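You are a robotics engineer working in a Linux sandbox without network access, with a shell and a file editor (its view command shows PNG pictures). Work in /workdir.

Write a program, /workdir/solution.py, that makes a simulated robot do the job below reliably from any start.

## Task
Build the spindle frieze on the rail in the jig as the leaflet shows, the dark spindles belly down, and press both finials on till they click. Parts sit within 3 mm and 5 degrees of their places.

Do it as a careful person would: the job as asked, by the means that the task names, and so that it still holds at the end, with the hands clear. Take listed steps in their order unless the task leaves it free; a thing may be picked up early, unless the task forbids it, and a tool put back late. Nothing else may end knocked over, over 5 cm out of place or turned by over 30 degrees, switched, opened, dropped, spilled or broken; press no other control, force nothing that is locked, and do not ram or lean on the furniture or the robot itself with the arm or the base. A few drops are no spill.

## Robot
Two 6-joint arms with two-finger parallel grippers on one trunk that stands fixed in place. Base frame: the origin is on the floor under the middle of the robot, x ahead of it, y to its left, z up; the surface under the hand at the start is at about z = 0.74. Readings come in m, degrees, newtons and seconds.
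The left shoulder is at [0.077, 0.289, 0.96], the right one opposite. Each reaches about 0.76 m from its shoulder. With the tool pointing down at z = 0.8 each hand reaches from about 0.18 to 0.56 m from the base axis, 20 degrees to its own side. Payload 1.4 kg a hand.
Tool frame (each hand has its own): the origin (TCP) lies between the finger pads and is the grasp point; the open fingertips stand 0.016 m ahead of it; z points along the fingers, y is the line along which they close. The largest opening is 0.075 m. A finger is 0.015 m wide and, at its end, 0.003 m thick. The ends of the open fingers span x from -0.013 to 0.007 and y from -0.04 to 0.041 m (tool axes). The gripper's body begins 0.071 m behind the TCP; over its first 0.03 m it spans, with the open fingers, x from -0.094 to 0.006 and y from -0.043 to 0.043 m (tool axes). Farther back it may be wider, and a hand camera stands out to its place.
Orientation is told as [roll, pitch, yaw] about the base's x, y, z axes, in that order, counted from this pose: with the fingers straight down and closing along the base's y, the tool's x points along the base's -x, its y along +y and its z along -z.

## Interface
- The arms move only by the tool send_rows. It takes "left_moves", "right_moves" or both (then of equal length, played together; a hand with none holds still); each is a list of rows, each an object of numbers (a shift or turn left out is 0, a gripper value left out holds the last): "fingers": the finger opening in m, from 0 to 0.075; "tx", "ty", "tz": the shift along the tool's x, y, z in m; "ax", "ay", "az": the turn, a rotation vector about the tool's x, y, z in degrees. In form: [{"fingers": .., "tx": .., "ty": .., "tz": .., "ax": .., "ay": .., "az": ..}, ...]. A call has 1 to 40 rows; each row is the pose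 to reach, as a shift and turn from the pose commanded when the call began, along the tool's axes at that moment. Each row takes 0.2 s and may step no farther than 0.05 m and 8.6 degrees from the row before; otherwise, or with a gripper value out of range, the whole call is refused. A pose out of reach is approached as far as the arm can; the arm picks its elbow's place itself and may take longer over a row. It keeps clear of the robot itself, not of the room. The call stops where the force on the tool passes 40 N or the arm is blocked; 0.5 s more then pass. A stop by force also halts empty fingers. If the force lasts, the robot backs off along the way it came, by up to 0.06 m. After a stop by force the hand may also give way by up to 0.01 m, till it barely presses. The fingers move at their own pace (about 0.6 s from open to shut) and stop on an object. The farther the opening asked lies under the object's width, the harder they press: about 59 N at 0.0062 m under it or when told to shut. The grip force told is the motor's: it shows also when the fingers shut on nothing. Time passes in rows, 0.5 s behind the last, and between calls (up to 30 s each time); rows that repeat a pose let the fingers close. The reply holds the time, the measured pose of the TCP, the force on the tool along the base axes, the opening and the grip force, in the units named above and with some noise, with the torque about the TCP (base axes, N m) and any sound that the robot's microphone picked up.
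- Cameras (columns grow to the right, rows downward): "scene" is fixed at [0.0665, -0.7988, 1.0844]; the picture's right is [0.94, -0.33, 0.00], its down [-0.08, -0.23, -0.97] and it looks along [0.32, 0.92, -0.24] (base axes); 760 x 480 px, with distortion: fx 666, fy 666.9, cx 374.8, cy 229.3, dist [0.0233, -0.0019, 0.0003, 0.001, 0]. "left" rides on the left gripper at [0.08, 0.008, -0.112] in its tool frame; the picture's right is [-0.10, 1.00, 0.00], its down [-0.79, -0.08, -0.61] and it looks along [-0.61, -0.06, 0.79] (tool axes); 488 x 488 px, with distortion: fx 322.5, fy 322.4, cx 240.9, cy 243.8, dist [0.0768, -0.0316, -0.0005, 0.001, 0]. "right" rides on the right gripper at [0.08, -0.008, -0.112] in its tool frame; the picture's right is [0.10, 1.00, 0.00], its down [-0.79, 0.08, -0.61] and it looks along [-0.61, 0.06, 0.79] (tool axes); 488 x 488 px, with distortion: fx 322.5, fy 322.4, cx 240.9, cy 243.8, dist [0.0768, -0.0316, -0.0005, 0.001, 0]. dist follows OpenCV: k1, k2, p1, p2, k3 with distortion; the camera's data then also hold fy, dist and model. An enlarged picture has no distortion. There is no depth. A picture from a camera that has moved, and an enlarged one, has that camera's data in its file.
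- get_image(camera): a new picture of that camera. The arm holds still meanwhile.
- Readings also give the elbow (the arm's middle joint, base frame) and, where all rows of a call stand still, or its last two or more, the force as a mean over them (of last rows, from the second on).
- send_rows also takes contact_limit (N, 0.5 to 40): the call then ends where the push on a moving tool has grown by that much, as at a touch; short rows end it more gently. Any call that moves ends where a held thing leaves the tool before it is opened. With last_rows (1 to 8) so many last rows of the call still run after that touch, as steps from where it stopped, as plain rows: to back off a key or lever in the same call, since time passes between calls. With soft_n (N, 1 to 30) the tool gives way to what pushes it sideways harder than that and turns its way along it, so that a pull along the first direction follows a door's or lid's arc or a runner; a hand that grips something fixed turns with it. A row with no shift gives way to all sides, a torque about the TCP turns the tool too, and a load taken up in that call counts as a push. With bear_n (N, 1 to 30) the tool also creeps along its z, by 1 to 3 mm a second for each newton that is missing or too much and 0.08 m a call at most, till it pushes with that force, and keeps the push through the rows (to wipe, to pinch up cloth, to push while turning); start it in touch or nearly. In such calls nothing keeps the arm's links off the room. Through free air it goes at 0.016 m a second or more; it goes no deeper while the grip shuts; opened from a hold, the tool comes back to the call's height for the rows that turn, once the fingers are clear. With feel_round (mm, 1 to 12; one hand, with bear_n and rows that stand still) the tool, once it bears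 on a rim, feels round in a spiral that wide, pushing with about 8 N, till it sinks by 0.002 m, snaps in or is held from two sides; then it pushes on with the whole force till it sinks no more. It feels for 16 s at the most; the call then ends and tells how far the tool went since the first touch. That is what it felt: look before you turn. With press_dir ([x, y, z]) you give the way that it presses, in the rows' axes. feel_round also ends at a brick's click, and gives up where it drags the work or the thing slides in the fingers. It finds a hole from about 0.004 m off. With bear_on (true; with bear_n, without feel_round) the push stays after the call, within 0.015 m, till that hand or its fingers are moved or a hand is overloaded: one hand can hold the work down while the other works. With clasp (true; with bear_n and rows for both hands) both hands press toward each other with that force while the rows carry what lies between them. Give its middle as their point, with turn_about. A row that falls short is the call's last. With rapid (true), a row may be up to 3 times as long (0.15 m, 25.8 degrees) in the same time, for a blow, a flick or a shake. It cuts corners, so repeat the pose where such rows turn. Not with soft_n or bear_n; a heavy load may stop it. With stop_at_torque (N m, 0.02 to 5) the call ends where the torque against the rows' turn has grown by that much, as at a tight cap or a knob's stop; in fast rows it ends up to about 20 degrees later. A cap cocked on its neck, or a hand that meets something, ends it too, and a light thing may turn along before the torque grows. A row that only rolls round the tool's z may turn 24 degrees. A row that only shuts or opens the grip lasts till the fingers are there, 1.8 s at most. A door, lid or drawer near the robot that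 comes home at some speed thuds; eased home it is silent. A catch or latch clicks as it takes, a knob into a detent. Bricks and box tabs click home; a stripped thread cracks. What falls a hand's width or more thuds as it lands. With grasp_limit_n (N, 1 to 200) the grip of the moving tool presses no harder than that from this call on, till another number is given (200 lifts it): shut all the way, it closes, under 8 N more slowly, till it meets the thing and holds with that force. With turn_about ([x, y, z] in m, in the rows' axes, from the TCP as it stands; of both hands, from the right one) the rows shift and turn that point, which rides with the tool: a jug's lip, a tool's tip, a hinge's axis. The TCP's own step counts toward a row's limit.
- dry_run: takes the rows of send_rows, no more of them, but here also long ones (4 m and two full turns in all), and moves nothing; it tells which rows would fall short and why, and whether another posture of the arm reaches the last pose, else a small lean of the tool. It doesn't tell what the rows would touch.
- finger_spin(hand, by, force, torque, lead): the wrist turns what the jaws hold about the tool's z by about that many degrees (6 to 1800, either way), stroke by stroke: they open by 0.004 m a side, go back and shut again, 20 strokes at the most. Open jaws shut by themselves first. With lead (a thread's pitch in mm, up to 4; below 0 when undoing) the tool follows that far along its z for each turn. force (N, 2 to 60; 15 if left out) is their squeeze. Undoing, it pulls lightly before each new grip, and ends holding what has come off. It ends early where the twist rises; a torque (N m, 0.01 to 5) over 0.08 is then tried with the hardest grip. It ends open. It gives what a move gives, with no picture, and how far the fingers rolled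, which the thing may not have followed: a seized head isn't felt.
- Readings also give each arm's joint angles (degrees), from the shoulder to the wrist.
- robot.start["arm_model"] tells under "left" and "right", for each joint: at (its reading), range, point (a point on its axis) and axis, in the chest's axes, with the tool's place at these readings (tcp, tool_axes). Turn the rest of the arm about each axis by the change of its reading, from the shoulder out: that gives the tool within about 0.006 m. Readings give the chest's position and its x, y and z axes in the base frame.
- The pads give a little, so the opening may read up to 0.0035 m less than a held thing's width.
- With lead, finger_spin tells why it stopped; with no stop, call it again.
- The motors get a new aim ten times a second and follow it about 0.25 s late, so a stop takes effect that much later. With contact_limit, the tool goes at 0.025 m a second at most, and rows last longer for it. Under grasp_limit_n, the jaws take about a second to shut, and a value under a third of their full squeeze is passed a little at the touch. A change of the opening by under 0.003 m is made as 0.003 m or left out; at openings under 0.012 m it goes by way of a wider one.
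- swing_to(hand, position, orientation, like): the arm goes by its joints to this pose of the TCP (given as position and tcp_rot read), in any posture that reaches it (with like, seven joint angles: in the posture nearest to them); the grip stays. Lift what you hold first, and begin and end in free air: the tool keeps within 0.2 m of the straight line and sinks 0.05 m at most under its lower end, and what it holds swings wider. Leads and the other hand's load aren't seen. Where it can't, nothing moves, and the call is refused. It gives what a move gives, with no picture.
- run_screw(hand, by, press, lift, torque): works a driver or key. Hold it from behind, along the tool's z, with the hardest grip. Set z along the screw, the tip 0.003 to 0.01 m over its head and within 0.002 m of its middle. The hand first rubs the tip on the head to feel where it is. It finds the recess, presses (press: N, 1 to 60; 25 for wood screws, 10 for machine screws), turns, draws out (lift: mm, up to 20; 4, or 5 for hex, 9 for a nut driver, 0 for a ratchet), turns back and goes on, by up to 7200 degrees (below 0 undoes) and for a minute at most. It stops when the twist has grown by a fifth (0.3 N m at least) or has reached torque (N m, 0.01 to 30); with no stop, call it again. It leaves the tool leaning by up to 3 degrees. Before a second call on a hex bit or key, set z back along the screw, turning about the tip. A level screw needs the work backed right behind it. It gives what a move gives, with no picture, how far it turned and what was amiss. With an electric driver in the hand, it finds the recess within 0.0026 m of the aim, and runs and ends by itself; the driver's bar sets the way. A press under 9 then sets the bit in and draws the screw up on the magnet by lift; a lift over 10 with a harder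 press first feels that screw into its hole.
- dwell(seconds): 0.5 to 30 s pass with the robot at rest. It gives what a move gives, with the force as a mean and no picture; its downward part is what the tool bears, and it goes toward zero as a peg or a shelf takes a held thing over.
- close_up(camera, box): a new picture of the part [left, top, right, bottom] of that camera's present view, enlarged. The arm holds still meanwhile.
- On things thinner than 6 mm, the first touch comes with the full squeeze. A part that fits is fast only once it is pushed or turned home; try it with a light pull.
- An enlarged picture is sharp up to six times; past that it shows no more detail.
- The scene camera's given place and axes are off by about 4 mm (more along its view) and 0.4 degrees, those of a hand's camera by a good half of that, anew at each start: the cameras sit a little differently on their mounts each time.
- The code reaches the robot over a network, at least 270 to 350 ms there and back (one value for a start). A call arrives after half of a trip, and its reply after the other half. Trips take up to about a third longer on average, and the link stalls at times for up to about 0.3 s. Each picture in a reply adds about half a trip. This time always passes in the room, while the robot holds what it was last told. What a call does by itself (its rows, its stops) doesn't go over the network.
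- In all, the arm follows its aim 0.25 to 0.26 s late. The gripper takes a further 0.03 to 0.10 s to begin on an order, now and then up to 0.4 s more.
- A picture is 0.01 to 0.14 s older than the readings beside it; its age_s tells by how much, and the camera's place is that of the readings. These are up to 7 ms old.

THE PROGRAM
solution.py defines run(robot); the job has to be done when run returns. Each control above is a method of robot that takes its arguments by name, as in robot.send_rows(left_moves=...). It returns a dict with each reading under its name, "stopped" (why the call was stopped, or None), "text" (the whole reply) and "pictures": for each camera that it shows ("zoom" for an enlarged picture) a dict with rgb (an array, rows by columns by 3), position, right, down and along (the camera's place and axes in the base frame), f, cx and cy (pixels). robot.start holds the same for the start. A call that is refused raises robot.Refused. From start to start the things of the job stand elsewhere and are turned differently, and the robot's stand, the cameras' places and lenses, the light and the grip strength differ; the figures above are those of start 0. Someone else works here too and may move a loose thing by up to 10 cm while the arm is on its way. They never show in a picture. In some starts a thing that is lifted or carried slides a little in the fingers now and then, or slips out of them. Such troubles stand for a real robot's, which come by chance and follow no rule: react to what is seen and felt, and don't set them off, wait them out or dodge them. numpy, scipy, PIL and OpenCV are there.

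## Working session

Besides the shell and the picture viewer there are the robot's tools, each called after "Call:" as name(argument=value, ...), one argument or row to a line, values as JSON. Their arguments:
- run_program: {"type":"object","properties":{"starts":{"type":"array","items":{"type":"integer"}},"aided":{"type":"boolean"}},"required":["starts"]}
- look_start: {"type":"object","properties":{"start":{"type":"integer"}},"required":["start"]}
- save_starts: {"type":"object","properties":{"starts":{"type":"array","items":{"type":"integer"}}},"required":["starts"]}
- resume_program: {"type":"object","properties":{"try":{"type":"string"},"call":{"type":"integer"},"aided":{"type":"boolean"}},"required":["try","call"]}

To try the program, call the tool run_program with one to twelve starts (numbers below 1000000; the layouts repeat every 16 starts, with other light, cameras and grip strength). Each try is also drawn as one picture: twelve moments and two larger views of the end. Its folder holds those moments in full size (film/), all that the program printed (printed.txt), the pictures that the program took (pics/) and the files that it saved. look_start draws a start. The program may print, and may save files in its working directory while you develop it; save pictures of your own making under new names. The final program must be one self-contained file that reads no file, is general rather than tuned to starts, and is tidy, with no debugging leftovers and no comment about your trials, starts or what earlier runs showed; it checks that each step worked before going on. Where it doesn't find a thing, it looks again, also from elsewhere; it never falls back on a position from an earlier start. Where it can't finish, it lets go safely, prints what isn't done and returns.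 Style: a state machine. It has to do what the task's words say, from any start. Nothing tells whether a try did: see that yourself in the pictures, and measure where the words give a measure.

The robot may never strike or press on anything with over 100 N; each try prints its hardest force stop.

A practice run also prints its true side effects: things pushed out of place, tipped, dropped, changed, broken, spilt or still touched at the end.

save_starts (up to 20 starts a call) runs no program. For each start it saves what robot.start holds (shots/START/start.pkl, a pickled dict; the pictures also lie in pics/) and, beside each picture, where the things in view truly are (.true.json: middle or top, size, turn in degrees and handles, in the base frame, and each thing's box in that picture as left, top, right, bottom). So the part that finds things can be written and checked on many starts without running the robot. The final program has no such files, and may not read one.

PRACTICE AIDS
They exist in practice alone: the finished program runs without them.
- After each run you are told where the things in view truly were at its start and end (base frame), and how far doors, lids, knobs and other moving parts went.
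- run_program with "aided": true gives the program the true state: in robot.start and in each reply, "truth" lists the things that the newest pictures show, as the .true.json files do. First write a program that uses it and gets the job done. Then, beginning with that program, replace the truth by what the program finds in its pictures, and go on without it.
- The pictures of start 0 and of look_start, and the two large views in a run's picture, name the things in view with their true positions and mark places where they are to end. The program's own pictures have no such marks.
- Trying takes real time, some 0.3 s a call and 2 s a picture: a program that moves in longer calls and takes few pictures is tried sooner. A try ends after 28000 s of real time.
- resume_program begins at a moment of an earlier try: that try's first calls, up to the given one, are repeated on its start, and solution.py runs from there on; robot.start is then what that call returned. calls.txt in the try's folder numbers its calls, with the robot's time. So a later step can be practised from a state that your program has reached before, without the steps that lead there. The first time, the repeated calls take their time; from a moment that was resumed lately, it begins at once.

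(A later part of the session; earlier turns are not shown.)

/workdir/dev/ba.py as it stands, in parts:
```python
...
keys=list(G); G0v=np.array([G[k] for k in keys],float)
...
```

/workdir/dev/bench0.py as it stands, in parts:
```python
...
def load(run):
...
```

```bash
cd /workdir; cat src/a_geometry.py src/c_vision.py
```

```text
"""Builds the spindle frieze with two arms and their hand cameras.

The arms' readings are too coarse for the joints of the frieze, so every pick and
every insertion is steered by fitting a solid model of the bench to the edges in
the hand camera's picture.  The job itself is a state machine (see Job).

Poses are 4 x 4 matrices in the base frame.  A twist is a shift and a rotation
vector along the base axes, about the pose's own origin.
"""
import cv2
import numpy as np
from scipy.spatial.transform import Rotation

MM = 1e-3
DEG = np.pi / 180
UP = np.array([0.0, 0.0, 1.0])


# ---------------------------------------------------------------- poses

def turn(vector):
    return Rotation.from_rotvec(np.array(vector, float)).as_matrix()


def turn_vector(matrix):
    return Rotation.from_matrix(matrix).as_rotvec()


def pose(position=(0, 0, 0), axes=None):
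    T = np.eye(4)
    T[:3, 3] = position
    if axes is not None:
        T[:3, :3] = axes
    return T


def inverse(T):
    return pose(-T[:3, :3].T @ T[:3, 3], T[:3, :3].T)


def apply(T, points):
    return np.asarray(points, float) @ T[:3, :3].T + T[:3, 3]


def moved(T, twist):
    return pose(T[:3, 3] + twist[:3], turn(twist[3:]) @ T[:3, :3])


def shifted(T, shift):
    return pose(T[:3, 3] + shift, T[:3, :3])


def twist_between(A, B):
    return np.r_[B[:3, 3] - A[:3, 3], turn_vector(B[:3, :3] @ A[:3, :3].T)]


def unit(v):
    return v / np.maximum(np.linalg.norm(v, axis=-1, keepdims=True), 1e-12)


def spread(shift_mm, turn_deg, axes=None):
    """Covariance of a twist from standard deviations along the given axes."""
    sd = np.r_[np.ones(3) * shift_mm * MM, np.ones(3) * turn_deg * DEG]
    A = np.kron(np.eye(2), np.eye(3) if axes is None else axes)
    return A @ np.diag(sd ** 2) @ A.T


def carried_over(arm):
    """Maps a twist about one point to the same twist about a point `arm` away."""
    A = np.eye(6)
    A[:3, 3:] = np.cross(np.eye(3), arm).T
    return A


# ---------------------------------------------------------------- solids

def line_points(a, b):
    n = max(2, int(np.linalg.norm(b - a) / MM))
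    return a + np.outer((np.arange(n) + 0.5) / n, b - a), np.tile((b - a) / n, (n, 1))


class Box:
    """A block with eased edges; sizes in mm, upright about (x, y)."""

    def __init__(self, width, length, z0, z1, x=0.0, y=0.0, ease=0.2):
        self.lo = np.array([x - width / 2, y - length / 2, z0]) * MM
        self.hi = np.array([x + width / 2, y + length / 2, z1]) * MM
        ends = np.array([self.lo + ease * MM, self.hi - ease * MM])
        points, steps, faces = [], [], []
        for along in range(3):
            i, j = (along + 1) % 3, (along + 2) % 3
            for side_i in (0, 1):
                for side_j in (0, 1):
                    a, b = ends[0].copy(), ends[1].copy()
                    a[i] = b[i] = ends[side_i, i]
                    a[j] = b[j] = ends[side_j, j]
                    P, S = line_points(a, b)
                    points.append(P[1:-1])
                    steps.append(S[1:-1])
                    faces.append(np.tile([i + 3 * side_i, j + 3 * side_j], (len(P) - 2, 1)))
        self.points, self.steps, self.faces = map(np.concatenate, (points, steps, faces))

    def outline(self, eye):
        seen = np.r_[eye < self.lo, eye > self.hi][self.faces].any(axis=1)
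        return self.points[seen], self.steps[seen]

    def hit(self, eye, rays):
        """Ray parameter of the first hit (inf for a miss) and the face that is hit."""
        rays = np.where(np.abs(rays) < 1e-12, 1e-12, rays)
        a, b = (self.lo - eye) / rays, (self.hi - eye) / rays
        near, far = np.minimum(a, b), np.maximum(a, b).min(axis=1)
        t = near.max(axis=1)
        return np.where((t < far) & (t > 0), t, np.inf), near.argmax(axis=1)


class Turned:
    """A turned piece about the z axis; the profile is (z, radius) in mm, from the foot up."""

    def __init__(self, profile):
        closed = np.array([(profile[0][0], 0)] + list(profile) + [(profile[-1][0], 0)], float)
        self.z = (closed[:, 0] + 1e-3 * np.arange(len(closed))) * MM
        self.r = closed[:, 1] * MM
        self.normal = unit(np.c_[np.diff(self.z), -np.diff(self.r)])
        self.bend = np.diff(np.arctan2(self.normal[:, 1], self.normal[:, 0]))
        self.patch = np.r_[0, np.cumsum(np.abs(self.bend) > 28 * DEG)]
        width = 2 * self.r.max() / MM + 0.1
        self.bounds = Box(width, width, self.z[0] / MM - 0.1, self.z[-1] / MM + 0.1)

    def outline(self, eye):
        reach, bearing = np.hypot(eye[0], eye[1]), np.arctan2(eye[1], eye[0])
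        nr, nz = self.normal.T
        limit = (nr * self.r[:-1] + nz * (self.z[:-1] - eye[2])) / (nr * reach + 1e-12)
        points, steps = [], []
        for k in np.flatnonzero(np.abs(limit) < 1):
            for a in bearing + np.array([-1, 1]) * np.arccos(limit[k]):
                P, S = line_points(*[np.array([self.r[m] * np.cos(a), self.r[m] * np.sin(a), self.z[m]])
                                     for m in (k, k + 1)])
                points.append(P)
                steps.append(S)
        a = np.arange(64) * np.pi / 32
        facing = np.cos(a - bearing) > limit[:, None]
        for k, bend in enumerate(self.bend):
            rim = facing[k] & facing[k + 1] & (abs(bend) > 28 * DEG)
            if bend > 0:
                rim |= facing[k] != facing[k + 1]
            c, s, r = np.cos(a[rim]), np.sin(a[rim]), self.r[k + 1]
            points.append(np.c_[r * c, r * s, np.full(len(c), self.z[k + 1])])
            steps.append(np.c_[-s, c, 0 * c] * r * np.pi / 32)
        return np.concatenate(points), np.concatenate(steps)

    def hit(self, eye, rays):
        t, patch = np.full(len(rays), np.inf), np.zeros(len(rays), int)
        near = np.isfinite(self.bounds.hit(eye, rays)[0])
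        if near.any():
            d = rays[near][:, :, None]
            slope = np.diff(self.r) / np.diff(self.z)
            r0, r1 = self.r[:-1] + slope * (eye[2] - self.z[:-1]), slope * d[:, 2]
            a = d[:, 0] ** 2 + d[:, 1] ** 2 - r1 ** 2
            b = eye[0] * d[:, 0] + eye[1] * d[:, 1] - r0 * r1
            square = b * b - a * (eye[0] ** 2 + eye[1] ** 2 - r0 ** 2)
            best = np.full(a.shape, np.inf)
            for sign in (-1, 1):
                root = (-b + sign * np.sqrt(np.abs(square))) / np.where(a == 0, 1e-18, a)
                z = eye[2] + root * d[:, 2]
                inside = (square >= 0) & (root > 0) & (z >= self.z[:-1]) & (z <= self.z[1:])
                best = np.where(inside, np.minimum(best, root), best)
            t[near], patch[near] = best.min(axis=1), self.patch[best.argmin(axis=1)]
        return t, patch


def round_hole(x, y, z, width):
    a = np.arange(32) * np.pi / 16
    r = width / 2 * MM
    return (np.array([x, y, z]) * MM + r * np.c_[np.cos(a), np.sin(a), 0 * a],
            np.c_[-np.sin(a), np.cos(a), 0 * a] * r * np.pi / 16)


def square_hole(x, y, z, width):
    corners = (np.array([x, y, z]) + width / 2 * np.array([[1, -1, 0], [1, 1, 0], [-1, 1, 0], [-1, -1, 0]])) * MM
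    sides = [line_points(corners[k], corners[(k + 1) % 4]) for k in range(4)]
    return tuple(np.concatenate([side[k][1:-1] for side in sides]) for k in (0, 1))


class Body:
    """A rigid thing on the bench: solids, holes in its upper face, and where it is thought to be."""

    def __init__(self, name, solids, holes=(), T=None):
        self.name, self.solids, self.holes = name, solids, holes
        self.T = np.eye(4) if T is None else T

    def hit(self, eye, rays):
        back = inverse(self.T)
        eye, rays = apply(back, eye), rays @ self.T[:3, :3]
        t, surface = np.full(len(rays), np.inf), np.zeros(len(rays), int)
        for k, solid in enumerate(self.solids):
            depth, face = solid.hit(eye, rays)
            surface = np.where(depth < t, 32 * k + face, surface)
            t = np.minimum(t, depth)
        return t, surface

    def outline(self, eye):
        """Points on the edges that face the eye, the steps between them, and which are rims of holes."""
        eye = apply(inverse(self.T), eye)
        parts = [solid.outline(eye) for solid in self.solids]
        solid_count = sum(len(P) for P, _ in parts)
        parts += [(P, S) for P, S in self.holes if eye[2] > P[0, 2]]
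        points, steps = (np.concatenate([part[k] for part in parts]) for k in (0, 1))
        return apply(self.T, points), steps @ self.T[:3, :3].T, np.arange(len(points)) >= solid_count


# ---------------------------------------------------------------- pictures

class View:
    """One picture, its lens, and the pose T of its camera (x right, y down, z along)."""

    def __init__(self, picture):
        self.rgb = np.asarray(picture["rgb"], np.float32)[..., :3]
        self.height, self.width = self.rgb.shape[:2]
        self.f = np.array([picture["f"], picture.get("fy", picture["f"])], float)
        self.centre = np.array([picture["cx"], picture["cy"]], float)
        self.dist = np.array(picture.get("dist", np.zeros(5)), float)
        axes = np.c_[picture["right"], picture["down"], picture["along"]]
        self.read = pose(picture["position"], Rotation.from_matrix(axes).as_matrix())
        self.T = self.read.copy()
        self.blocked = np.zeros((self.height, self.width), np.uint8)

    def lens(self, local):
        depth = np.maximum(local[:, 2], 1e-3)
        x, y = local[:, 0] / depth, local[:, 1] / depth
        k1, k2, p1, p2, k3 = self.dist
        r2 = np.minimum(x * x + y * y, 1.6)
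        s = 1 + r2 * (k1 + r2 * (k2 + r2 * k3))
        bent = np.c_[x * s + 2 * p1 * x * y + p2 * (r2 + 2 * x * x), y * s + p1 * (r2 + 2 * y * y) + 2 * p2 * x * y]
        return self.centre + self.f * bent

    def pixels(self, points):
        return self.lens(apply(inverse(self.T), np.atleast_2d(points)))

    def block(self, local, margin):
        """Marks the outline of points (camera frame) as showing the robot itself."""
        local = local[local[:, 2] > 5 * MM]
        if len(local) >= 3:
            hull = cv2.convexHull(np.clip(self.lens(local), -4000, 4000).astype(np.int32))
            cv2.fillConvexPoly(self.blocked, hull, 1)
            cv2.polylines(self.blocked, [hull], True, 1, int(2 * margin) + 1)

    def shows(self, uv, border=4):
        u, v = np.round(np.clip(uv, -1, 5000)).astype(int).T
        inside = (u >= border) & (v >= border) & (u < self.width - border) & (v < self.height - border)
        return inside & (self.blocked[np.clip(v, 0, self.height - 1), np.clip(u, 0, self.width - 1)] == 0)

    def sample(self, image, uv):
        flat = uv.reshape(-1, 2).astype(np.float32)
        flat = np.vstack([flat, np.zeros((-len(flat) % 256, 2), np.float32)]).reshape(-1, 256, 2)
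        values = cv2.remap(image, flat, None, cv2.INTER_LINEAR, borderMode=cv2.BORDER_REPLICATE)
        return values.reshape(-1, *image.shape[2:])[:uv.size // 2].reshape(uv.shape[:-1] + image.shape[2:])


def first_hit(bodies, eye, rays):
    """For each ray: its parameter at the first hit, the body's index (-1: none) and the surface."""
    t, who, surface = np.full(len(rays), np.inf), np.full(len(rays), -1), np.zeros(len(rays), int)
    for k, body in enumerate(bodies):
        depth, face = body.hit(eye, rays)
        nearer = depth < t
        t, who, surface = np.minimum(t, depth), np.where(nearer, k, who), np.where(nearer, face, surface)
    return t, who, surface


PLAIN, ON_GREEN, HOLE = range(3)


class Edges:
    """The edges of some bodies that a view should show, as short pieces.

    A piece is the rim of a dark hole, wood against the green table, or a plain
    step in colour.  Its normal points out of the hole or toward the green.
    """

    def __init__(self, view, bodies, wanted, spacing=4.0):
        self.view, self.bodies = view, bodies
        eye, found = view.T[:3, 3], []
        for k, body in enumerate(bodies):
            if body in wanted:
                P, S, hole = body.outline(eye)
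                uv = view.pixels(P)
                length = np.linalg.norm(view.pixels(P + S) - uv, axis=1) * view.shows(uv)
                keep = np.diff(np.floor(np.cumsum(length * np.where(hole, 2, 1)) / spacing), prepend=0) > 0
                found.append((P[keep], S[keep], hole[keep], np.full(keep.sum(), k)))
        P, S, hole, owner = (np.concatenate(column) for column in zip(*found))
        distance = np.linalg.norm(P - eye, axis=1)
        across = unit(np.cross(P - eye, S))
        pixel = across * (distance / view.f[0])[:, None]
        rays = (P - eye)[None] + np.array([-3, -1.2, 0, 1.2, 3])[:, None, None] * pixel[None]
        t, who, surface = (a.reshape(5, -1) for a in first_hit(bodies, eye, rays.reshape(-1, 3)))
        face = who * 1024 + surface
        ahead = (1 - t) * distance
        hidden = (ahead[2] > 2.5 * MM) | ((ahead > 4 * MM) & (who != owner)).any(axis=0)
        is_edge = (face[1] != face[3]) | (np.abs(np.minimum(t[1], 9) - np.minimum(t[3], 9)) * distance > 6 * MM)
        own = (who[1] == owner) | (who[3] == owner)
        table = np.isin(who, [k for k, body in enumerate(bodies) if body.name == "table"])
        keep = ~hidden & own & (is_edge | hole)
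        flip = np.where(table[1] & ~hole, -1.0, 1.0)[:, None]
        self.kind = np.where(hole, HOLE, np.where(table[1] | table[3], ON_GREEN, PLAIN))[keep]
        self.crowded = ((face[0] != face[1]) | (face[3] != face[4]))[keep]
        self.outer = ((who[1] != who[3]) | hole)[keep]
        self.owner = owner[keep]
        self.local = np.zeros((keep.sum(), 3, 3))
        triple = np.stack([P, P + unit(S) * 0.2 * MM, P + flip * across * 0.2 * MM], axis=1)[keep]
        for k in np.unique(self.owner):
            self.local[self.owner == k] = apply(inverse(bodies[k].T), triple[self.owner == k])

    def __len__(self):
        return len(self.owner)

    def of(self, body):
        return self.owner == self.bodies.index(body)

    def project(self):
        triple = np.zeros_like(self.local)
        for k in np.unique(self.owner):
            triple[self.owner == k] = apply(self.bodies[k].T, self.local[self.owner == k])
        self.points = triple[:, 0]
        self.uv = self.view.pixels(self.points)
        self.tangent = unit(self.view.pixels(triple[:, 1]) - self.uv)
        normal = self.tangent[:, ::-1] * [1, -1]
        self.normal = normal * np.sign(np.sum(normal * (self.view.pixels(triple[:, 2]) - self.uv), axis=1))[:, None]

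    def jacobian(self, mover):
        """How the pieces' pixels (n x 2) change with a twist of the camera or of one body."""
        G = np.stack([self.view.pixels(self.points + e * 1e-5) - self.uv for e in np.eye(3)], axis=2) / 1e-5
        J = np.concatenate([G, np.cross((self.points - mover.T[:3, 3])[:, None], G)], axis=2)
        return -J if mover is self.view else J * self.of(mover)[:, None, None]

    def response(self, slope):
        """Strength of each piece's kind of edge, from the colour's slope along its normal."""
        kind = self.kind.reshape(-1, *[1] * (slope.ndim - 2))
        red, green, blue = np.moveaxis(slope, -1, 0)
        plain = np.sqrt((red + green + blue) ** 2 / 9 + 0.7 * (red - green) ** 2 + 0.3 * (green - blue) ** 2)
        return np.where(kind == ON_GREEN, green - red, np.where(kind == HOLE, (red + green + blue) / 3, plain))

    def measure(self, reach):
        """Offset along the normal to the best edge near each piece, and how clear that edge is (0 to 1)."""
        if not hasattr(self.view, "smooth"):
            self.view.smooth = cv2.GaussianBlur(self.view.rgb, (0, 0), 0.6)
        n = int(4 * reach) + 5
        offsets = np.arange(-n, n + 1) * 0.5
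        uv = (self.uv[:, None, None] + offsets[None, :, None, None] * self.normal[:, None, None]
              + np.array([-1.3, 0, 1.3])[None, None, :, None] * self.tangent[:, None, None])
        colour = self.view.sample(self.view.smooth, uv).mean(axis=2)
        strength = self.response((colour[:, 4:] + colour[:, 3:-1] - colour[:, 1:-3] - colour[:, :-4]) / 3)
        left, mid, right = strength[:, :-2], strength[:, 1:-1], strength[:, 2:]
        offsets = offsets[3:-3]
        score = np.where((mid >= left) & (mid > right), mid, 0) * np.exp(-0.5 * (offsets / reach) ** 2)
        row, best = np.arange(len(self)), score.argmax(axis=1)
        left, mid, right = left[row, best], mid[row, best], right[row, best]
        offset = offsets[best] + 0.25 * (right - left) / np.maximum(2 * mid - left - right, 1e-6)
        clear = np.clip((mid - 1.2) / 3.0, 0, 1) * (score[row, best] > 0)
        return np.clip(offset, -n, n), clear

    def support(self, body=None):
        """Share of a body's outer edges that the picture shows where they should be, and their count."""
        chosen = self.outer & (True if body is None else self.of(body))
        if not chosen.any():
            return 0.0, 0
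        self.project()
        offset, clear = self.measure(1.0)
        return float(np.mean(((np.abs(offset) < 1.2) & (clear > 0.3))[chosen])), int(chosen.sum())


def search(edges, mover, cov, rng, count=2500):
    """Moves the camera or a body to the best match of edges anywhere within its covariance."""
    edges.project()
    view, J = edges.view, edges.jacobian(mover) @ np.linalg.cholesky(cov)
    Jn = np.einsum("ni,nij->nj", edges.normal, J)
    leverage = np.einsum("ni,ij,nj->n", Jn, np.linalg.inv(Jn.T @ Jn / 400 + np.eye(6)), Jn)
    weight = np.sqrt(leverage) * np.where(edges.kind == PLAIN, 0.5, 1.0) * np.where(edges.outer, 1.0, 0.5)
    pick = rng.choice(len(edges), 350, p=weight / weight.sum())
    uv, normal, J, Jn, kind = edges.uv[pick], edges.normal[pick], J[pick], Jn[pick], edges.kind[pick]
    metric, axes = np.linalg.eigh(Jn.T @ Jn / len(pick))
    size = np.sqrt(metric.sum())
    tries = np.vstack([np.zeros(6), 1.25 * rng.standard_normal((count if size > 3 else count // 5, 6))])
    blur = float(np.clip(size / 4, 1.2, 4.0))
    while True:
        smooth = cv2.GaussianBlur(view.rgb, (0, 0), blur)
        channels = cv2.merge([smooth[..., 1] - smooth[..., 0], smooth.mean(axis=2)])
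        slopes = cv2.merge([cv2.Sobel(channels, cv2.CV_32F, *d, scale=blur / 8) for d in ((1, 0), (0, 1))])
        slopes[view.blocked > 0] = 0
        at = uv + (J.reshape(-1, 6) @ tries.T).T.reshape(len(tries), -1, 2)
        g = view.sample(slopes, at)
        green = g[..., 0] * normal[:, 0] + g[..., 2] * normal[:, 1]
        light = g[..., 1] * normal[:, 0] + g[..., 3] * normal[:, 1]
        match = np.where(kind == ON_GREEN, green / 12, np.where(kind == HOLE, light / 8, np.abs(light) / 8))
        score = np.tanh(match).mean(axis=1) - 0.002 * np.sum(tries ** 2, axis=1)
        elite = tries[np.argsort(-score)[:24]]
        if blur <= 1.0:
            break
        step = np.minimum(0.6, 0.6 * blur / np.sqrt(np.maximum(metric, 1e-9)))
        tries = np.vstack([elite, np.repeat(elite, 20, axis=0) + (rng.standard_normal((480, 6)) * step) @ axes.T])
        blur *= 0.8
    mover.T = moved(mover.T, np.linalg.cholesky(cov) @ elite[0])


def refine(edges, mover, mean, cov, reaches):
    """Robust least squares on the edges; returns the information that they hold on the mover's twist."""
    prior, information = np.linalg.inv(cov), np.zeros((6, 6))
    for reach in reaches:
        edges.project()
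        offset, clear = edges.measure(reach)
        J = np.einsum("ni,nij->nj", edges.normal, edges.jacobian(mover))
        trust = clear * np.where(edges.crowded, 0.3, 1.0) * np.where(edges.outer, 1.0, 0.5)
        trust /= 0.45 ** 2 * max(1.0, np.sqrt(trust.sum() / 40))
        pull, step = prior @ twist_between(mover.T, mean), np.zeros(6)
        for _ in range(5):
            weight = trust / (1 + ((offset - J @ step) / (0.5 * reach)) ** 2) ** 2
            information = J.T @ (J * weight[:, None])
            step = np.linalg.solve(information + prior, J.T @ (weight * offset) + pull)
        mover.T = moved(mover.T, step)
    return information


def fit(view, bodies, wanted, mover, cov, rng, wide=True):
    """Fits the pose of the camera or of one body to the edges of the wanted bodies.

    Returns the edges at the fitted pose and the information that they gave.
    """
    mean, information = mover.T.copy(), np.zeros((6, 6))
    for stage in range(3):
        edges = Edges(view, bodies, wanted)
        if len(edges) < 12:
            break
        if stage == 0 and wide:
            search(edges, mover, cov, rng)
        else:
            information = refine(edges, mover, mean, cov, (2.5, 2.0, 1.5) if stage < 2 else (1.5, 1.0, 1.0))
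    return edges, information
```

```bash
cd /workdir; cat dev/bench0.py dev/kin.py dev/x_base.py dev/sheet.py; cat solution.py | tail -80
```

```text
import sys,pickle,json,time
sys.path.insert(0,'/workdir/dev')
exec(open('/workdir/src/a_geometry.py').read()); exec(open('/workdir/src/c_vision.py').read())
from kin import rpy2R
G0=dict(jw=68,jl=400,jh=20,rw=32,rl=360,rh=34,pitch=52.67,hd=10.8,my=158,mw=15,Lw=50,Ll=280,Lx=-10,Ly=270,Lh=20,Rw=46,Rl=272,Rx=-10,Ry=-270,Rh=20)
TOP=[(91,9.5),(100,9.5),(100,4.7),(106.5,4.7),(111,2.8)]
FOOT=[(-11,2.8),(-6.5,4.7),(0,4.7),(0,9.5),(9,9.5)]
VASE=FOOT+[(13,6),(18,9.2),(26,11.7),(34,11.9),(44,10),(58,7.6),(70,5.9),(81,5.5),(84.5,8),(88,6)]+TOP
BALL=FOOT+[(12,6),(15.5,8),(19,5.5),(37,5.5),(40,8.4),(44,10.6),(50,11.9),(56,10.6),(60,8.4),(63,5.5),(81,5.5),(84.5,8),(88,6)]+TOP
FIN=[(0,13),(9,13),(13,8),(17,11.4),(23,12.7),(30,10.6),(34,6),(36,2)]
def fixed(G,B):
    g=type('G',(),G)
    return [Body('table',[Box(800,2000,-30,0,x=210,y=-660)],T=B),
      Body('jig',[Box(g.jw,g.jl,0,g.jh),Box(g.rw,g.rl,g.jh,g.rh)],[round_hole(0,k*g.pitch,g.rh,g.hd) for k in range(-2,3)]+[square_hole(0,k*g.my,g.rh,g.mw) for k in(-1,1)],T=B),
      Body('rackL',[Box(g.Ll,g.Lw,0,g.Lh,x=g.Lx,y=g.Ly)],T=B),Body('rackR',[Box(g.Rl,g.Rw,0,g.Rh,x=g.Rx,y=g.Ry)],T=B)]
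def parts(truth):
    out=[]
    for t in truth:
        n=t['name']
        if 'size' not in t: continue
        c=t['centre']; R=turn([0,0,(t['yaw']+90)*DEG])
        if 'spindle' in n: out.append(Body(n,[Turned(VASE if 'vase' in n else BALL)],T=pose([c[0],c[1],c[2]-.05])))
        if n=='end post': out.append(Body(n,[Box(28,28,0,100),Box(14,14,100,119),Box(14,14,-10,0),Turned([(119,5),(122,5),(122,4),(131.5,4),(134,2.7)])],T=pose([c[0],c[1],c[2]-.06],R)))
        if n=='acorn finial': out.append(Body(n,[Turned(FIN)],T=pose([c[0],c[1],c[2]-.018])))
        if n=='top rail': out.append(Body(n,[Box(36,364,14,22),Box(30,358,0,14)],[square_hole(0,k*158,22,15) for k in(-1,1)],T=pose([c[0],c[1],c[2]-.011],R)))
    return out
def mask(view,tool,w):
    C=inverse(view.read)@tool
    for s in(-1,1):
        P=[(x,s*(w*500+y),z) for x,y,z in[(7,0,17),(7,3,17),(-7,0,17),(-7,3,17),(7,24,-48),(7,0,-68),(7,24,-68),(-60,0,-30),(-60,14,-30),(-97,0,-45),(-97,10,-45),(-97,0,-68)]]
        view.block(apply(C,np.array(P)*MM),14*view.f[0]/322)
    view.block(apply(C,np.array([(x,y,z) for x in(9,-95) for y in(-62,62) for z in(-59,-100)])*MM),14*view.f[0]/322)
def draw(view,E,s=2,gain=1.3):
    im=cv2.resize(np.clip(view.rgb*gain,0,255).astype(np.uint8),None,fx=s,fy=s,interpolation=cv2.INTER_CUBIC)
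    m=cv2.resize(view.blocked,None,fx=s,fy=s)>0; im[m]=im[m]//2+np.array([0,0,60],np.uint8)
    for e in (E if isinstance(E,list) else [E]):
      if len(e)==0: continue
      e.project(); off,cl=e.measure(1.0)
      for u,k,o,c in zip(e.uv,e.kind,off,cl):
        col=[(255,255,0),(0,255,255),(255,255,255)][k] if abs(o)<1.2 and c>.3 else (255,0,0)
        x,y=np.round((u+.5)*s-.5).astype(int); im[y:y+(s>1)+1,x:x+(s>1)+1]=col
    return im
def load(run):
    L=pickle.load(open(f'/workdir/runs/{run}/log.pkl','rb')); out=[]; truth=L[0][2]['truth']
    for n,kw,r,c in L:
        if 'left_position' in r: last=r
        if n in('get_image','close_up') and kw['camera']!='scene':
            h=kw['camera']; v=View(list(r['pictures'].values())[0]); v.hand=h; v.zoom=n=='close_up'
            v.tool=pose(last[h+'_position'],rpy2R(last[h+'_tcp_rot'])); v.q=np.array(last[h+'_joint angles']); v.force=last[h+'_force']
            mask(v,v.tool,last[h+'_grip_width']); out.append(v)
    c=[t for t in truth if t['name']=='bottom rail'][0]['centre']
    return out,truth,pose([c[0],c[1],.74]),L[0][2]
import numpy as np
from scipy.spatial.transform import Rotation as Rot
R0=np.diag([-1.,1,-1])
def rpy2R(a): return Rot.from_euler('xyz',a,degrees=True).as_matrix()@R0
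def toolR(tilt,yaw): return rpy2R([0,-tilt,yaw])
def rot(w):
    a=np.linalg.norm(w)
    if a<1e-12: return np.eye(3)
    x,y,z=w/a; K=np.array([[0,-z,y],[z,0,-x],[-y,x,0]])
    return np.eye(3)+np.sin(a)*K+(1-np.cos(a))*K@K
J=[0,1,3,4,5,6]
class Arm:
    def __init__(s,start,h):
        m=start['arm_model'][h]; c=np.array(start['chest position'])
        s.at=np.radians(np.array(m['at'])[J]); s.rng=np.radians(np.array(m['range'])[J])
        s.pt=np.array(m['point'])[J]+c; s.ax=np.array(m['axis'])[J]; s.ax/=np.linalg.norm(s.ax,axis=1)[:,None]
        s.p=np.array(m['tcp'])+c; s.R=Rot.from_matrix(np.array(m['tool_axes']).T).as_matrix()
    def fk(s,q,full=False):
        R=np.eye(3); t=np.zeros(3); A=[];P=[]
        for a,p,d in zip(s.ax,s.pt,q-s.at):
            A.append(R@a);P.append(R@p+t)
            Ri=rot(a*d); t=t+R@(p-Ri@p); R=R@Ri
        p=R@s.p+t; A=np.array(A);P=np.array(P)
        Jm=np.r_[np.cross(A,p-P).T,A.T]
        if full: return p,R@s.R,Jm,A,P
        return p,R@s.R,Jm
    def ik(s,p,R,q=None):
        q=s.at.copy() if q is None else q.copy()
        for i in range(60):
            pp,RR,Jm=s.fk(q); e=np.r_[p-pp,0.2*Rot.from_matrix(R@RR.T).as_rotvec()]
            if np.linalg.norm(e)<1e-5: return q,True
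            Jm=Jm*np.array([1,1,1,.2,.2,.2])[:,None]
            d=np.linalg.solve(Jm.T@Jm+1e-5*np.eye(6),Jm.T@e); d*=min(1,0.3/np.abs(d).max())
            q=np.clip(q+d,s.rng[:,0],s.rng[:,1])
        return q,False
import numpy as np, pickle, time
from scipy.spatial.transform import Rotation as Rot
R0=np.diag([-1.,1,-1])
def rpy2R(a): return Rot.from_euler('xyz',a,degrees=True).as_matrix()@R0
def R2rpy(R): return Rot.from_matrix(R@R0).as_euler('xyz',degrees=True)
def toolR(tilt,yaw): return rpy2R([0,-tilt,yaw])
class Rec:
    def __init__(s,robot):
        s.r=robot; s.log=[('start',{},robot.start,None)]; s.last=robot.start
        s.cmd={h:[np.array(robot.start[h+'_position']),rpy2R(robot.start[h+'_tcp_rot'])] for h in('left','right')}
    def call(s,name,**kw):
        t=time.time()
        r=getattr(s.r,name)(**kw)
        s.log.append((name,kw,r,{h:[a.copy() for a in s.cmd[h]] for h in s.cmd}))
        if 'left_position' in r: s.last=r
        return r
    def pose(s,h): return np.array(s.last[h+'_position']),rpy2R(s.last[h+'_tcp_rot'])
    def go(s,h,p,R=None,step=0.03,astep=7,hold=0,fingers=None,**kw):
        p0,Ra=s.cmd[h]; R=Ra if R is None else R
        d=Ra.T@(np.array(p)-p0); w=Rot.from_matrix(Ra.T@R).as_rotvec(degrees=True)
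        n=int(max(1,np.ceil(np.linalg.norm(d)/step),np.ceil(np.linalg.norm(w)/astep)))
        rows=[dict(zip(('tx','ty','tz','ax','ay','az'),map(float,np.r_[d,w]*min(1,(i+1)/n)))) for i in range(n+hold)]
        if fingers is not None:
            for r in rows: r['fingers']=fingers
        s.cmd[h]=[np.array(p,float),R]
        r=s.call('send_rows',**{h+'_moves':rows},**kw)
        pm,Rm=s.pose(h)
        if r['stopped'] or np.abs(pm-p).max()>0.004: print(h,'t',r['t'],'cmd',np.round(p,4),'err mm',np.round((pm-p)*1e3,1),r['stopped'])
        return r
    def save(s): pickle.dump(s.log,open('log.pkl','wb'))
import sys
from PIL import Image, ImageDraw
def sheet(files,out,cols=3,scale=1.0,rot=False):
    ims=[Image.open(f).convert('RGB') if isinstance(f,str) else Image.fromarray(f) for f in files]
    if rot: ims=[i.rotate(180) for i in ims]
    ims=[i.resize((int(i.width*scale),int(i.height*scale)),Image.LANCZOS) for i in ims]
    w=max(i.width for i in ims); h=max(i.height for i in ims)
    im=Image.new('RGB',(w*cols,h*((len(ims)+cols-1)//cols)))
    for k,i in enumerate(ims):
        im.paste(i,((k%cols)*w,(k//cols)*h))
        if isinstance(files[k],str): ImageDraw.Draw(im).text(((k%cols)*w+3,(k//cols)*h+3),files[k].split('/')[-1],fill=(255,255,0))
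    im.save(out)
if __name__=='__main__':
    sheet(sys.argv[4:],sys.argv[1],int(sys.argv[2]),float(sys.argv[3]))
import numpy as np, pickle, time
from scipy.spatial.transform import Rotation as Rot
R0=np.diag([-1.,1,-1])
def rpy2R(a): return Rot.from_euler('xyz',a,degrees=True).as_matrix()@R0
def R2rpy(R): return Rot.from_matrix(R@R0).as_euler('xyz',degrees=True)
def toolR(tilt,yaw): return rpy2R([0,-tilt,yaw])
class Rec:
    def __init__(s,robot):
        s.r=robot; s.log=[('start',{},robot.start,None)]; s.last=robot.start
        s.cmd={h:[np.array(robot.start[h+'_position']),rpy2R(robot.start[h+'_tcp_rot'])] for h in('left','right')}
    def call(s,name,**kw):
        t=time.time()
        r=getattr(s.r,name)(**kw)
        s.log.append((name,kw,r,{h:[a.copy() for a in s.cmd[h]] for h in s.cmd}))
        if 'left_position' in r: s.last=r
        return r
    def pose(s,h): return np.array(s.last[h+'_position']),rpy2R(s.last[h+'_tcp_rot'])
    def go(s,h,p,R=None,step=0.03,astep=7,hold=0,fingers=None,**kw):
        p0,Ra=s.cmd[h]; R=Ra if R is None else R
        d=Ra.T@(np.array(p)-p0); w=Rot.from_matrix(Ra.T@R).as_rotvec(degrees=True)
        n=int(max(1,np.ceil(np.linalg.norm(d)/step),np.ceil(np.linalg.norm(w)/astep)))
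        rows=[dict(zip(('tx','ty','tz','ax','ay','az'),map(float,np.r_[d,w]*min(1,(i+1)/n)))) for i in range(n+hold)]
        if fingers is not None:
            for r in rows: r['fingers']=fingers
        s.cmd[h]=[np.array(p,float),R]
        r=s.call('send_rows',**{h+'_moves':rows},**kw)
        pm,Rm=s.pose(h)
        if r['stopped'] or np.abs(pm-p).max()>0.004: print(h,'t',r['t'],'cmd',np.round(p,4),'err mm',np.round((pm-p)*1e3,1),r['stopped'])
        return r
    def save(s): pickle.dump(s.log,open('log.pkl','wb'))
def run(robot):
    m=Rec(robot)
    def zoom(cam,P,size,pic=None):
        pic=pic or m.call('get_image',camera=cam)['pictures'][cam]
        d=np.array(P)-pic['position']; z=d@pic['along']
        u=np.array([pic['cx']+pic['f']*(d@pic['right'])/z, pic['cy']+pic['f']*(d@pic['down'])/z]); r=pic['f']*size/z/2
        m.call('close_up',camera=cam,box=[int(u[0]-r),int(u[1]-r),int(u[0]+r),int(u[1]+r)])
    try:
        sc=robot.start['pictures']['scene']
        m.go('left',[0.28,0.42,1.05])
        p=np.array([0.38,-0.1,0.93])
        for yaw,w in((-24,0.075),(66,0.075),(66,0.02),(-24,0.02)):
            m.go('right',p,toolR(0,yaw),fingers=w,hold=3)
            zoom('scene',p+[0,0,.06],0.19,sc)
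            m.call('get_image',camera='right')
        m.go('right',p,toolR(0,0))
        for w in(0.0,0.03,0.045):
            m.go('right',p,fingers=w,hold=4); m.call('get_image',camera='right'); print(m.last['right_grip_width'],m.last['right_grip_force'])
    finally:
        m.save()
```

```bash
cd /workdir; cat dev/ba.py; cat dev/t5.py; ls runs/005_start0 runs/005_start0/pics | head -30; cat runs/005_start0/calls.txt | head -60; python3 -c "
import pickle
s=pickle.load(open('shots/0/start.pkl','rb'))
print(s.keys()); print(s['arm_model']); print(s['text'])
"
```

```text
from bench0 import *
import bench0
rng=np.random.default_rng(0)
G=dict(jw=72,jl=400,jh=20,rw=32,rl=360,rh=34,pitch=52,hd=10.8,my=156,mw=15,Lw=48,Ll=280,Lx=-10,Ly=270,Lh=20,Rw=46,Rl=272,Rx=-10,Ry=-270,Rh=20,
  pw=28,ph=100,tw=14,th=119,Tw=36,Tl=364,Tz=14,Uw=31,Ul=359,Tm=15,Ty=156)
SD={k:3. for k in G}; SD.update(rl=.05,rh=.05)
PROF=dict(vase=VASE[2:],ball=BALL[2:],fin=FIN,dowel=[(119,5),(122,5),(122,4),(131.5,4),(134,2.7)])
for n,p in PROF.items():
    for k,(z,r) in enumerate(p):
        G[f'{n}z{k}']=z; G[f'{n}r{k}']=r; SD[f'{n}z{k}']=.7 if z not in(0,100,111,134,122) else .001; SD[f'{n}r{k}']=1
keys=list(G); G0v=np.array([G[k] for k in keys],float)
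def spec(G):
    g=type('G',(),G); pr=lambda n:[(G[f'{n}z{k}'],G[f'{n}r{k}']) for k in range(len(PROF[n]))]
    return {'jig':([(g.jw,g.jl,0,g.jh,0,0),(g.rw,g.rl,g.jh,g.rh,0,0)],[('r',0,k*g.pitch,g.rh,g.hd) for k in range(-2,3)]+[('s',0,k*g.my,g.rh,g.mw) for k in(-1,1)],None),
     'rackL':([(g.Ll,g.Lw,0,g.Lh,g.Lx,g.Ly)],[],None),'rackR':([(g.Rl,g.Rw,0,g.Rh,g.Rx,g.Ry)],[],None),
     'vase spindle':([],[],pr('vase')),'ball spindle':([],[],pr('ball')),'acorn finial':([],[],pr('fin')),
     'end post':([(g.pw,g.pw,0,g.ph,0,0),(g.tw,g.tw,g.ph,g.th,0,0)],[],pr('dowel')),
     'top rail':([(g.Tw,g.Tl,g.Tz,22,0,0),(g.Uw,g.Ul,0,g.Tz,0,0)],[('s',0,k*g.Ty,22,g.Tm) for k in(-1,1)],None)}
def dress(bodies,S):
    for b in bodies:
        if b.name in S:
            bx,hs,pr=S[b.name]; b.solids=[Box(*a) for a in bx]+([Turned(pr)] if pr else []); b.holes=[(round_hole if h[0]=='r' else square_hole)(*h[1:]) for h in hs]
def lohi(a): return np.array([a[4]-a[0]/2,a[5]-a[1]/2,a[2]]),np.array([a[4]+a[0]/2,a[5]+a[1]/2,a[3]])
def mover_fn(P,hole,sp):
    bx,hs,pr=sp; d=[];fn=[]
    for i,a in enumerate(bx):
        lo,hi=lohi(a); e=np.sort(np.minimum(np.abs(P-lo),np.abs(P-hi)),axis=1)[:,:2].sum(1)+np.maximum(0,np.maximum(lo-P,P-hi)).sum(1)*5
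        d.append(e+1e3*hole); fr=(P-lo)/(hi-lo)
        fn.append(lambda s,i=i,fr=fr:(lambda l,h:l+fr*(h-l))(*lohi(s[0][i])))
    for i,h in enumerate(hs):
        c=np.array(h[1:4]); d.append(np.linalg.norm(P-c,axis=1)+1e3*~hole)
        fn.append(lambda s,i=i,c=c,h=h:np.array(s[1][i][1:4])+(P-c)*s[1][i][4]/h[4])
    if pr:
        p=np.array(pr,float); r=np.hypot(P[:,0],P[:,1]); zr=np.c_[P[:,2],r]; a=p[:-1]; v=p[1:]-a
        t=np.clip(((zr[:,None]-a)*v).sum(2)/(v*v).sum(1),0,1); dd=np.linalg.norm(a+t[...,None]*v-zr[:,None],axis=2); k=dd.argmin(1); tt=t[np.arange(len(P)),k]
        d.append(dd.min(1)*5+1e3*hole)
        def f(s):
            q=np.array(s[2],float); w=q[k]+tt[:,None]*(q[k+1]-q[k]); return np.c_[P[:,:2]/r[:,None]*w[:,1:],w[:,0]]
        fn.append(f)
    which=np.argmin(d,axis=0)
    return lambda s:np.array([f(s) for f in fn])[which,np.arange(len(P))]
poses=pickle.load(open('dev/poses.pkl','rb')); sets=[]
for run,sc in(('005_start0',['003_start0','006_start0']),('005_start7',['006_start7'])):
    V,truth,B,_=load(run); bodies=fixed(G0,B)+parts(truth); Vs=[]
    for i,v in enumerate(V):
        v.T=poses[run,i]; v.key=(run,i)
        if not(6<=i<=15 or 33<=i<=42): Vs.append(v)
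    import glob
    from PIL import Image
    for r in sc:
        for f in sorted(glob.glob(f'runs/{r}/pics/*zoom.json')):
            c=json.load(open(f)); c['rgb']=np.array(Image.open(f[:-4]+'png')); v=View(c); v.key=f; v.tool=None; Vs.append(v)
    sets.append((Vs,bodies))
for it in range(9):
    S=spec(G); Sp=[spec({**G,k:G[k]+0.01}) for k in keys]; n=len(keys)
    free=[]
    for Vs,bodies in sets:
        dress(bodies,S); free+=[b for b in bodies if b.name in('top rail','acorn finial')]
    N=n+6*len(free); H=np.zeros((N,N)); g=np.zeros(N); rms=[]
    for Vs,bodies in sets:
        wanted=bodies[1:]
        for v in Vs:
            if v.tool is None: cov=spread(4,.4)
            else: A=carried_over(v.T[:3,3]-v.tool[:3,3]); cov=A@spread(6,2.5)@A.T
            if it in(0,2,4):
                v.T=v.read.copy(); fit(v,bodies,wanted,v,cov,rng)
            E=Edges(v,bodies,wanted); E.project(); reach=(3,3,2,2,1.5,1.5,1.2,1.2,1.2)[it]*(1.5 if v.f[0]>1000 else 1); off,cl=E.measure(reach)
            Jc=np.einsum('ni,nij->nj',E.normal,E.jacobian(v)); Jg=np.zeros((len(E),N))
            for k,b in enumerate(bodies):
                m=E.owner==k
                if not m.any(): continue
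                f=mover_fn(E.local[m,0]/MM,E.kind[m]==HOLE,S[b.name]); P0=f(S[b.name])
                for j in range(n):
                    if Sp[j][b.name]!=S[b.name]: Jg[m,j]=np.sum(-Jc[m,:3]*((f(Sp[j][b.name])-P0)@b.T[:3,:3].T)*MM/0.01,axis=1)
                if b in free:
                    j=n+6*free.index(b); Jg[:,j:j+6]=np.einsum('ni,nij->nj',E.normal,E.jacobian(b))
            w=cl*np.where(E.crowded,.2,1)*np.where(E.outer,1,.5)/(1+(off/(.5*reach))**2)**2/(.5 if v.f[0]<1000 else 1.2)**2/4
            Hc=Jc.T@(Jc*w[:,None])+np.linalg.inv(cov); Hcg=Jc.T@(Jg*w[:,None]); gc=Jc.T@(w*off)+np.linalg.solve(cov,twist_between(v.T,v.read))
            K=np.linalg.solve(Hc,np.c_[Hcg,gc]); v.K=K
            H+=Jg.T@(Jg*w[:,None])-Hcg.T@K[:,:-1]; g+=Jg.T@(w*off)-Hcg.T@K[:,-1]; rms.append(np.median(np.abs(off[cl>.5])))
    sd=np.array([SD[k] for k in keys]); H[:n,:n]+=np.diag(1/sd**2); g[:n]+=(G0v-np.array([G[k] for k in keys]))/sd**2
    H[n:,n:]+=np.diag(np.tile(1/np.array([1e-3,1e-3,1e-6,1e-6,1e-6,.02])**2,len(free)))
    d=np.linalg.solve(H,g)
    for k,x in zip(keys,d): G[k]+=x
    for j,b in enumerate(free): b.T=moved(b.T,d[n+6*j:n+6*j+6])
    for Vs,_ in sets:
        for v in Vs: v.T=moved(v.T,v.K[:,-1]-v.K[:,:-1]@d)
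    print(it,round(float(np.mean(rms)),3),flush=True)
print({k:round(float(G[k]),2) for k in keys[:31]})
for n in PROF: print(n,[(round(float(G[f'{n}z{k}']),1),round(float(G[f'{n}r{k}']),2)) for k in range(len(PROF[n]))])
pickle.dump((spec(G),{v.key:v.T for Vs,_ in sets for v in Vs}),open('dev/geo.pkl','wb'))
from sheet import sheet
Vs,b=sets[0]; V2,b2=sets[1]
sheet([draw(v,Edges(v,b,b[1:]),1) for v in Vs[-12:] if v.key[-13:-10] in('002','004','005')][:6]+[draw(v,Edges(v,b2,b2[1:]),1) for v in V2[-4:-1:2]],'pics/a.png',2,0.85)
import numpy as np,cv2,pickle
from t1 import proj
from kin import *
from sheet import sheet
L=pickle.load(open('runs/007_start0/log.pkl','rb')); ims=[]
k=0
for n,kw,r,c in L:
    if 'right_position' in r: last=r
    if n=='close_up' and k<3:
        p=np.array(last['right_position']); R=rpy2R(last['right_tcp_rot']); s=3
        a,z=np.meshgrid(np.arange(-110*s,110*s)/s*1e-3,np.arange(-150*s,30*s)/s*1e-3)
        W=p+a[...,None]*R[:,0 if k==0 else 1]+z[...,None]*R[:,2]
        pic=r['pictures']['zoom']; uv=proj(pic,W.reshape(-1,3)).reshape(*a.shape,2).astype(np.float32)
        im=np.clip(cv2.remap(pic['rgb'],uv[...,0],uv[...,1],cv2.INTER_CUBIC)*2.2,0,255).astype(np.uint8)
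        for zz in range(-140,30,10):
            cv2.putText(im,str(zz),(0,(zz+150)*s+4),0,0.35,(255,255,0))
            for aa in range(-100,101,10): cv2.circle(im,((aa+110)*s,(zz+150)*s),1,(255,0,0) if aa==0 or zz==0 else (0,255,255),-1)
        ims.append(im); k+=1
ims+=[r['pictures']['right']['rgb'] for n,kw,r,c in L if n=='get_image'][-5:-4]
sheet(ims,'pics/a.png',2)
runs/005_start0:
calls.txt
film
film.png
log.pkl
pics
printed.txt
solution.py

runs/005_start0/pics:
000_left.json
000_left.png
000_right.json
000_right.png
000_scene.json
000_scene.png
003_left.json
003_left.png
006_left.json
006_left.png
008_left.json
008_left.png
009_zoom.json
009_zoom.png
011_left.json
011_left.png
014_left.json
014_left.png
016_left.json
016_left.png
1 2.7 s send_rows
2 4.1 s send_rows
3 4.4 s get_image
4 6.7 s send_rows
5 7.0 s get_image
6 8.5 s send_rows
7 8.8 s get_image
8 9.3 s close_up
9 11.5 s send_rows
10 11.9 s get_image
11 13.7 s send_rows
12 14.0 s get_image
13 15.2 s send_rows
14 15.6 s get_image
15 16.8 s send_rows
16 17.1 s get_image
17 18.3 s send_rows
18 18.7 s get_image
19 19.9 s send_rows
20 20.2 s get_image
21 21.5 s send_rows
22 21.9 s get_image
23 23.0 s send_rows
24 23.4 s get_image
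25 24.9 s send_rows
26 25.2 s get_image
27 26.4 s send_rows
28 26.7 s get_image
29 27.9 s send_rows
30 28.2 s get_image
31 29.4 s send_rows
32 29.9 s get_image
33 31.2 s send_rows
34 31.6 s get_image
35 33.6 s send_rows
36 33.9 s get_image
37 36.0 s send_rows
38 36.3 s get_image
39 40.1 s send_rows
40 40.5 s get_image
41 42.0 s send_rows
42 42.4 s get_image
43 44.7 s send_rows
44 45.0 s get_image
45 48.6 s send_rows
46 49.0 s get_image
47 50.9 s send_rows
48 51.2 s get_image
49 51.7 s close_up
50 54.9 s send_rows
51 55.2 s get_image
52 56.9 s send_rows
53 57.2 s get_image
54 59.1 s send_rows
55 62.1 s send_rows
56 65.5 s send_rows
57 65.8 s get_image
58 67.9 s send_rows
59 68.2 s get_image
60 69.8 s send_rows
dict_keys(['stopped', 'text', 't', 'left_position', 'left_tcp_rot', 'left_force', 'left_wrist_torque', 'left_grip_width', 'left_grip_force', 'left_joint angles', 'left_elbow', 'right_position', 'right_tcp_rot', 'right_force', 'right_wrist_torque', 'right_grip_width', 'right_grip_force', 'right_joint angles', 'right_elbow', 'chest position', 'chest axes', 'pictures', 'arm_model'])
{'left': {'at': [32.82, 18.95, 0.0, 83.96, 76.88, 89.59, 32.73], 'range': [[-148.0, 173.0], [-88.0, 118.0], [0.0, 0.0], [2.0, 175.0], [-88.0, 88.0], [2.0, 178.0], [-118.0, 118.0]], 'point': [[0.06, 0.3, -0.0409], [0.0768, 0.2891, 0.0], [0.0768, 0.2891, 0.0], [0.1489, 0.2427, 0.2497], [0.3608, 0.1059, 0.2534], [0.3942, 0.0844, 0.1795], [0.361, 0.1055, 0.1441]], 'axis': [[0.0, 0.0, -1.0], [0.5421, 0.8403, 0.0], [0.0, 0.0, 0.0], [0.5421, 0.8403, 0.0], [0.5421, 0.8403, 0.0], [0.8403, -0.5421, 0.0035], [0.001, 0.0079, 1.0]], 'slides': [False, False, False, False, False, False, False], 'tcp': [0.3169, 0.1046, 0.0132], 'tool_axes': [[-1.0, 0.0016, 0.0009], [0.0016, 1.0, -0.0079], [-0.001, -0.0079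, -1.0]]}, 'right': {'at': [27.87, 10.21, 0.0, 95.07, 74.68, 89.9, 27.76], 'range': [[-148.0, 173.0], [-88.0, 118.0], [0.0, 0.0], [2.0, 175.0], [-88.0, 88.0], [2.0, 178.0], [-118.0, 118.0]], 'point': [[0.06, -0.3, -0.0409], [0.0777, -0.2906, 0.0], [0.0777, -0.2906, 0.0], [0.119, -0.2688, 0.2598], [0.3419, -0.1509, 0.2532], [0.3769, -0.1324, 0.1792], [0.342, -0.1508, 0.1439]], 'axis': [[0.0, 0.0, 1.0], [-0.4675, 0.884, 0.0], [0.0, 0.0, 0.0], [-0.4675, 0.884, 0.0], [-0.4675, 0.884, 0.0], [-0.884, -0.4675, -0.0009], [0.0, 0.0019, -1.0]], 'slides': [False, False, False, False, False, False, False], 'tcp': [0.298, -0.1506, 0.0129], 'tool_axes': [[-1.0, -0.0019, 0.0], [-0.0019, 1.0, 0.0019], [0.0, 0.0019, -1.0]]}}
t: 0.0
left_position: [0.3171, 0.1046, 0.9735]
left_tcp_rot: [-0.5, 0.1, -0.1]
left_force: [-0.4, -0.2, 0.3]
left_wrist_torque: [0.0, 0.03, -0.02]
left_grip_width: 0.0751
left_grip_force: 0.1
left_joint angles: [32.8, 19.0, 0.0, 84.0, 76.9, 89.6, 32.7]
left_elbow: [0.149, 0.2429, 1.21]
right_position: [0.298, -0.1506, 0.973]
right_tcp_rot: [0.1, 0.0, 0.1]
right_force: [0.0, -0.7, 0.0]
right_wrist_torque: [0.0, 0.0, -0.02]
right_grip_width: 0.0751
right_grip_force: 0.0
right_joint angles: [27.9, 10.2, 0.0, 95.1, 74.7, 89.9, 27.8]
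right_elbow: [0.1189, -0.2692, 1.2201]
chest position: [0.0001, -0.0001, 0.9601]
chest axes: [[1.0, 0.0, 0.0], [0.0, 1.0, 0.0], [0.0, 0.0, 1.0]]
```

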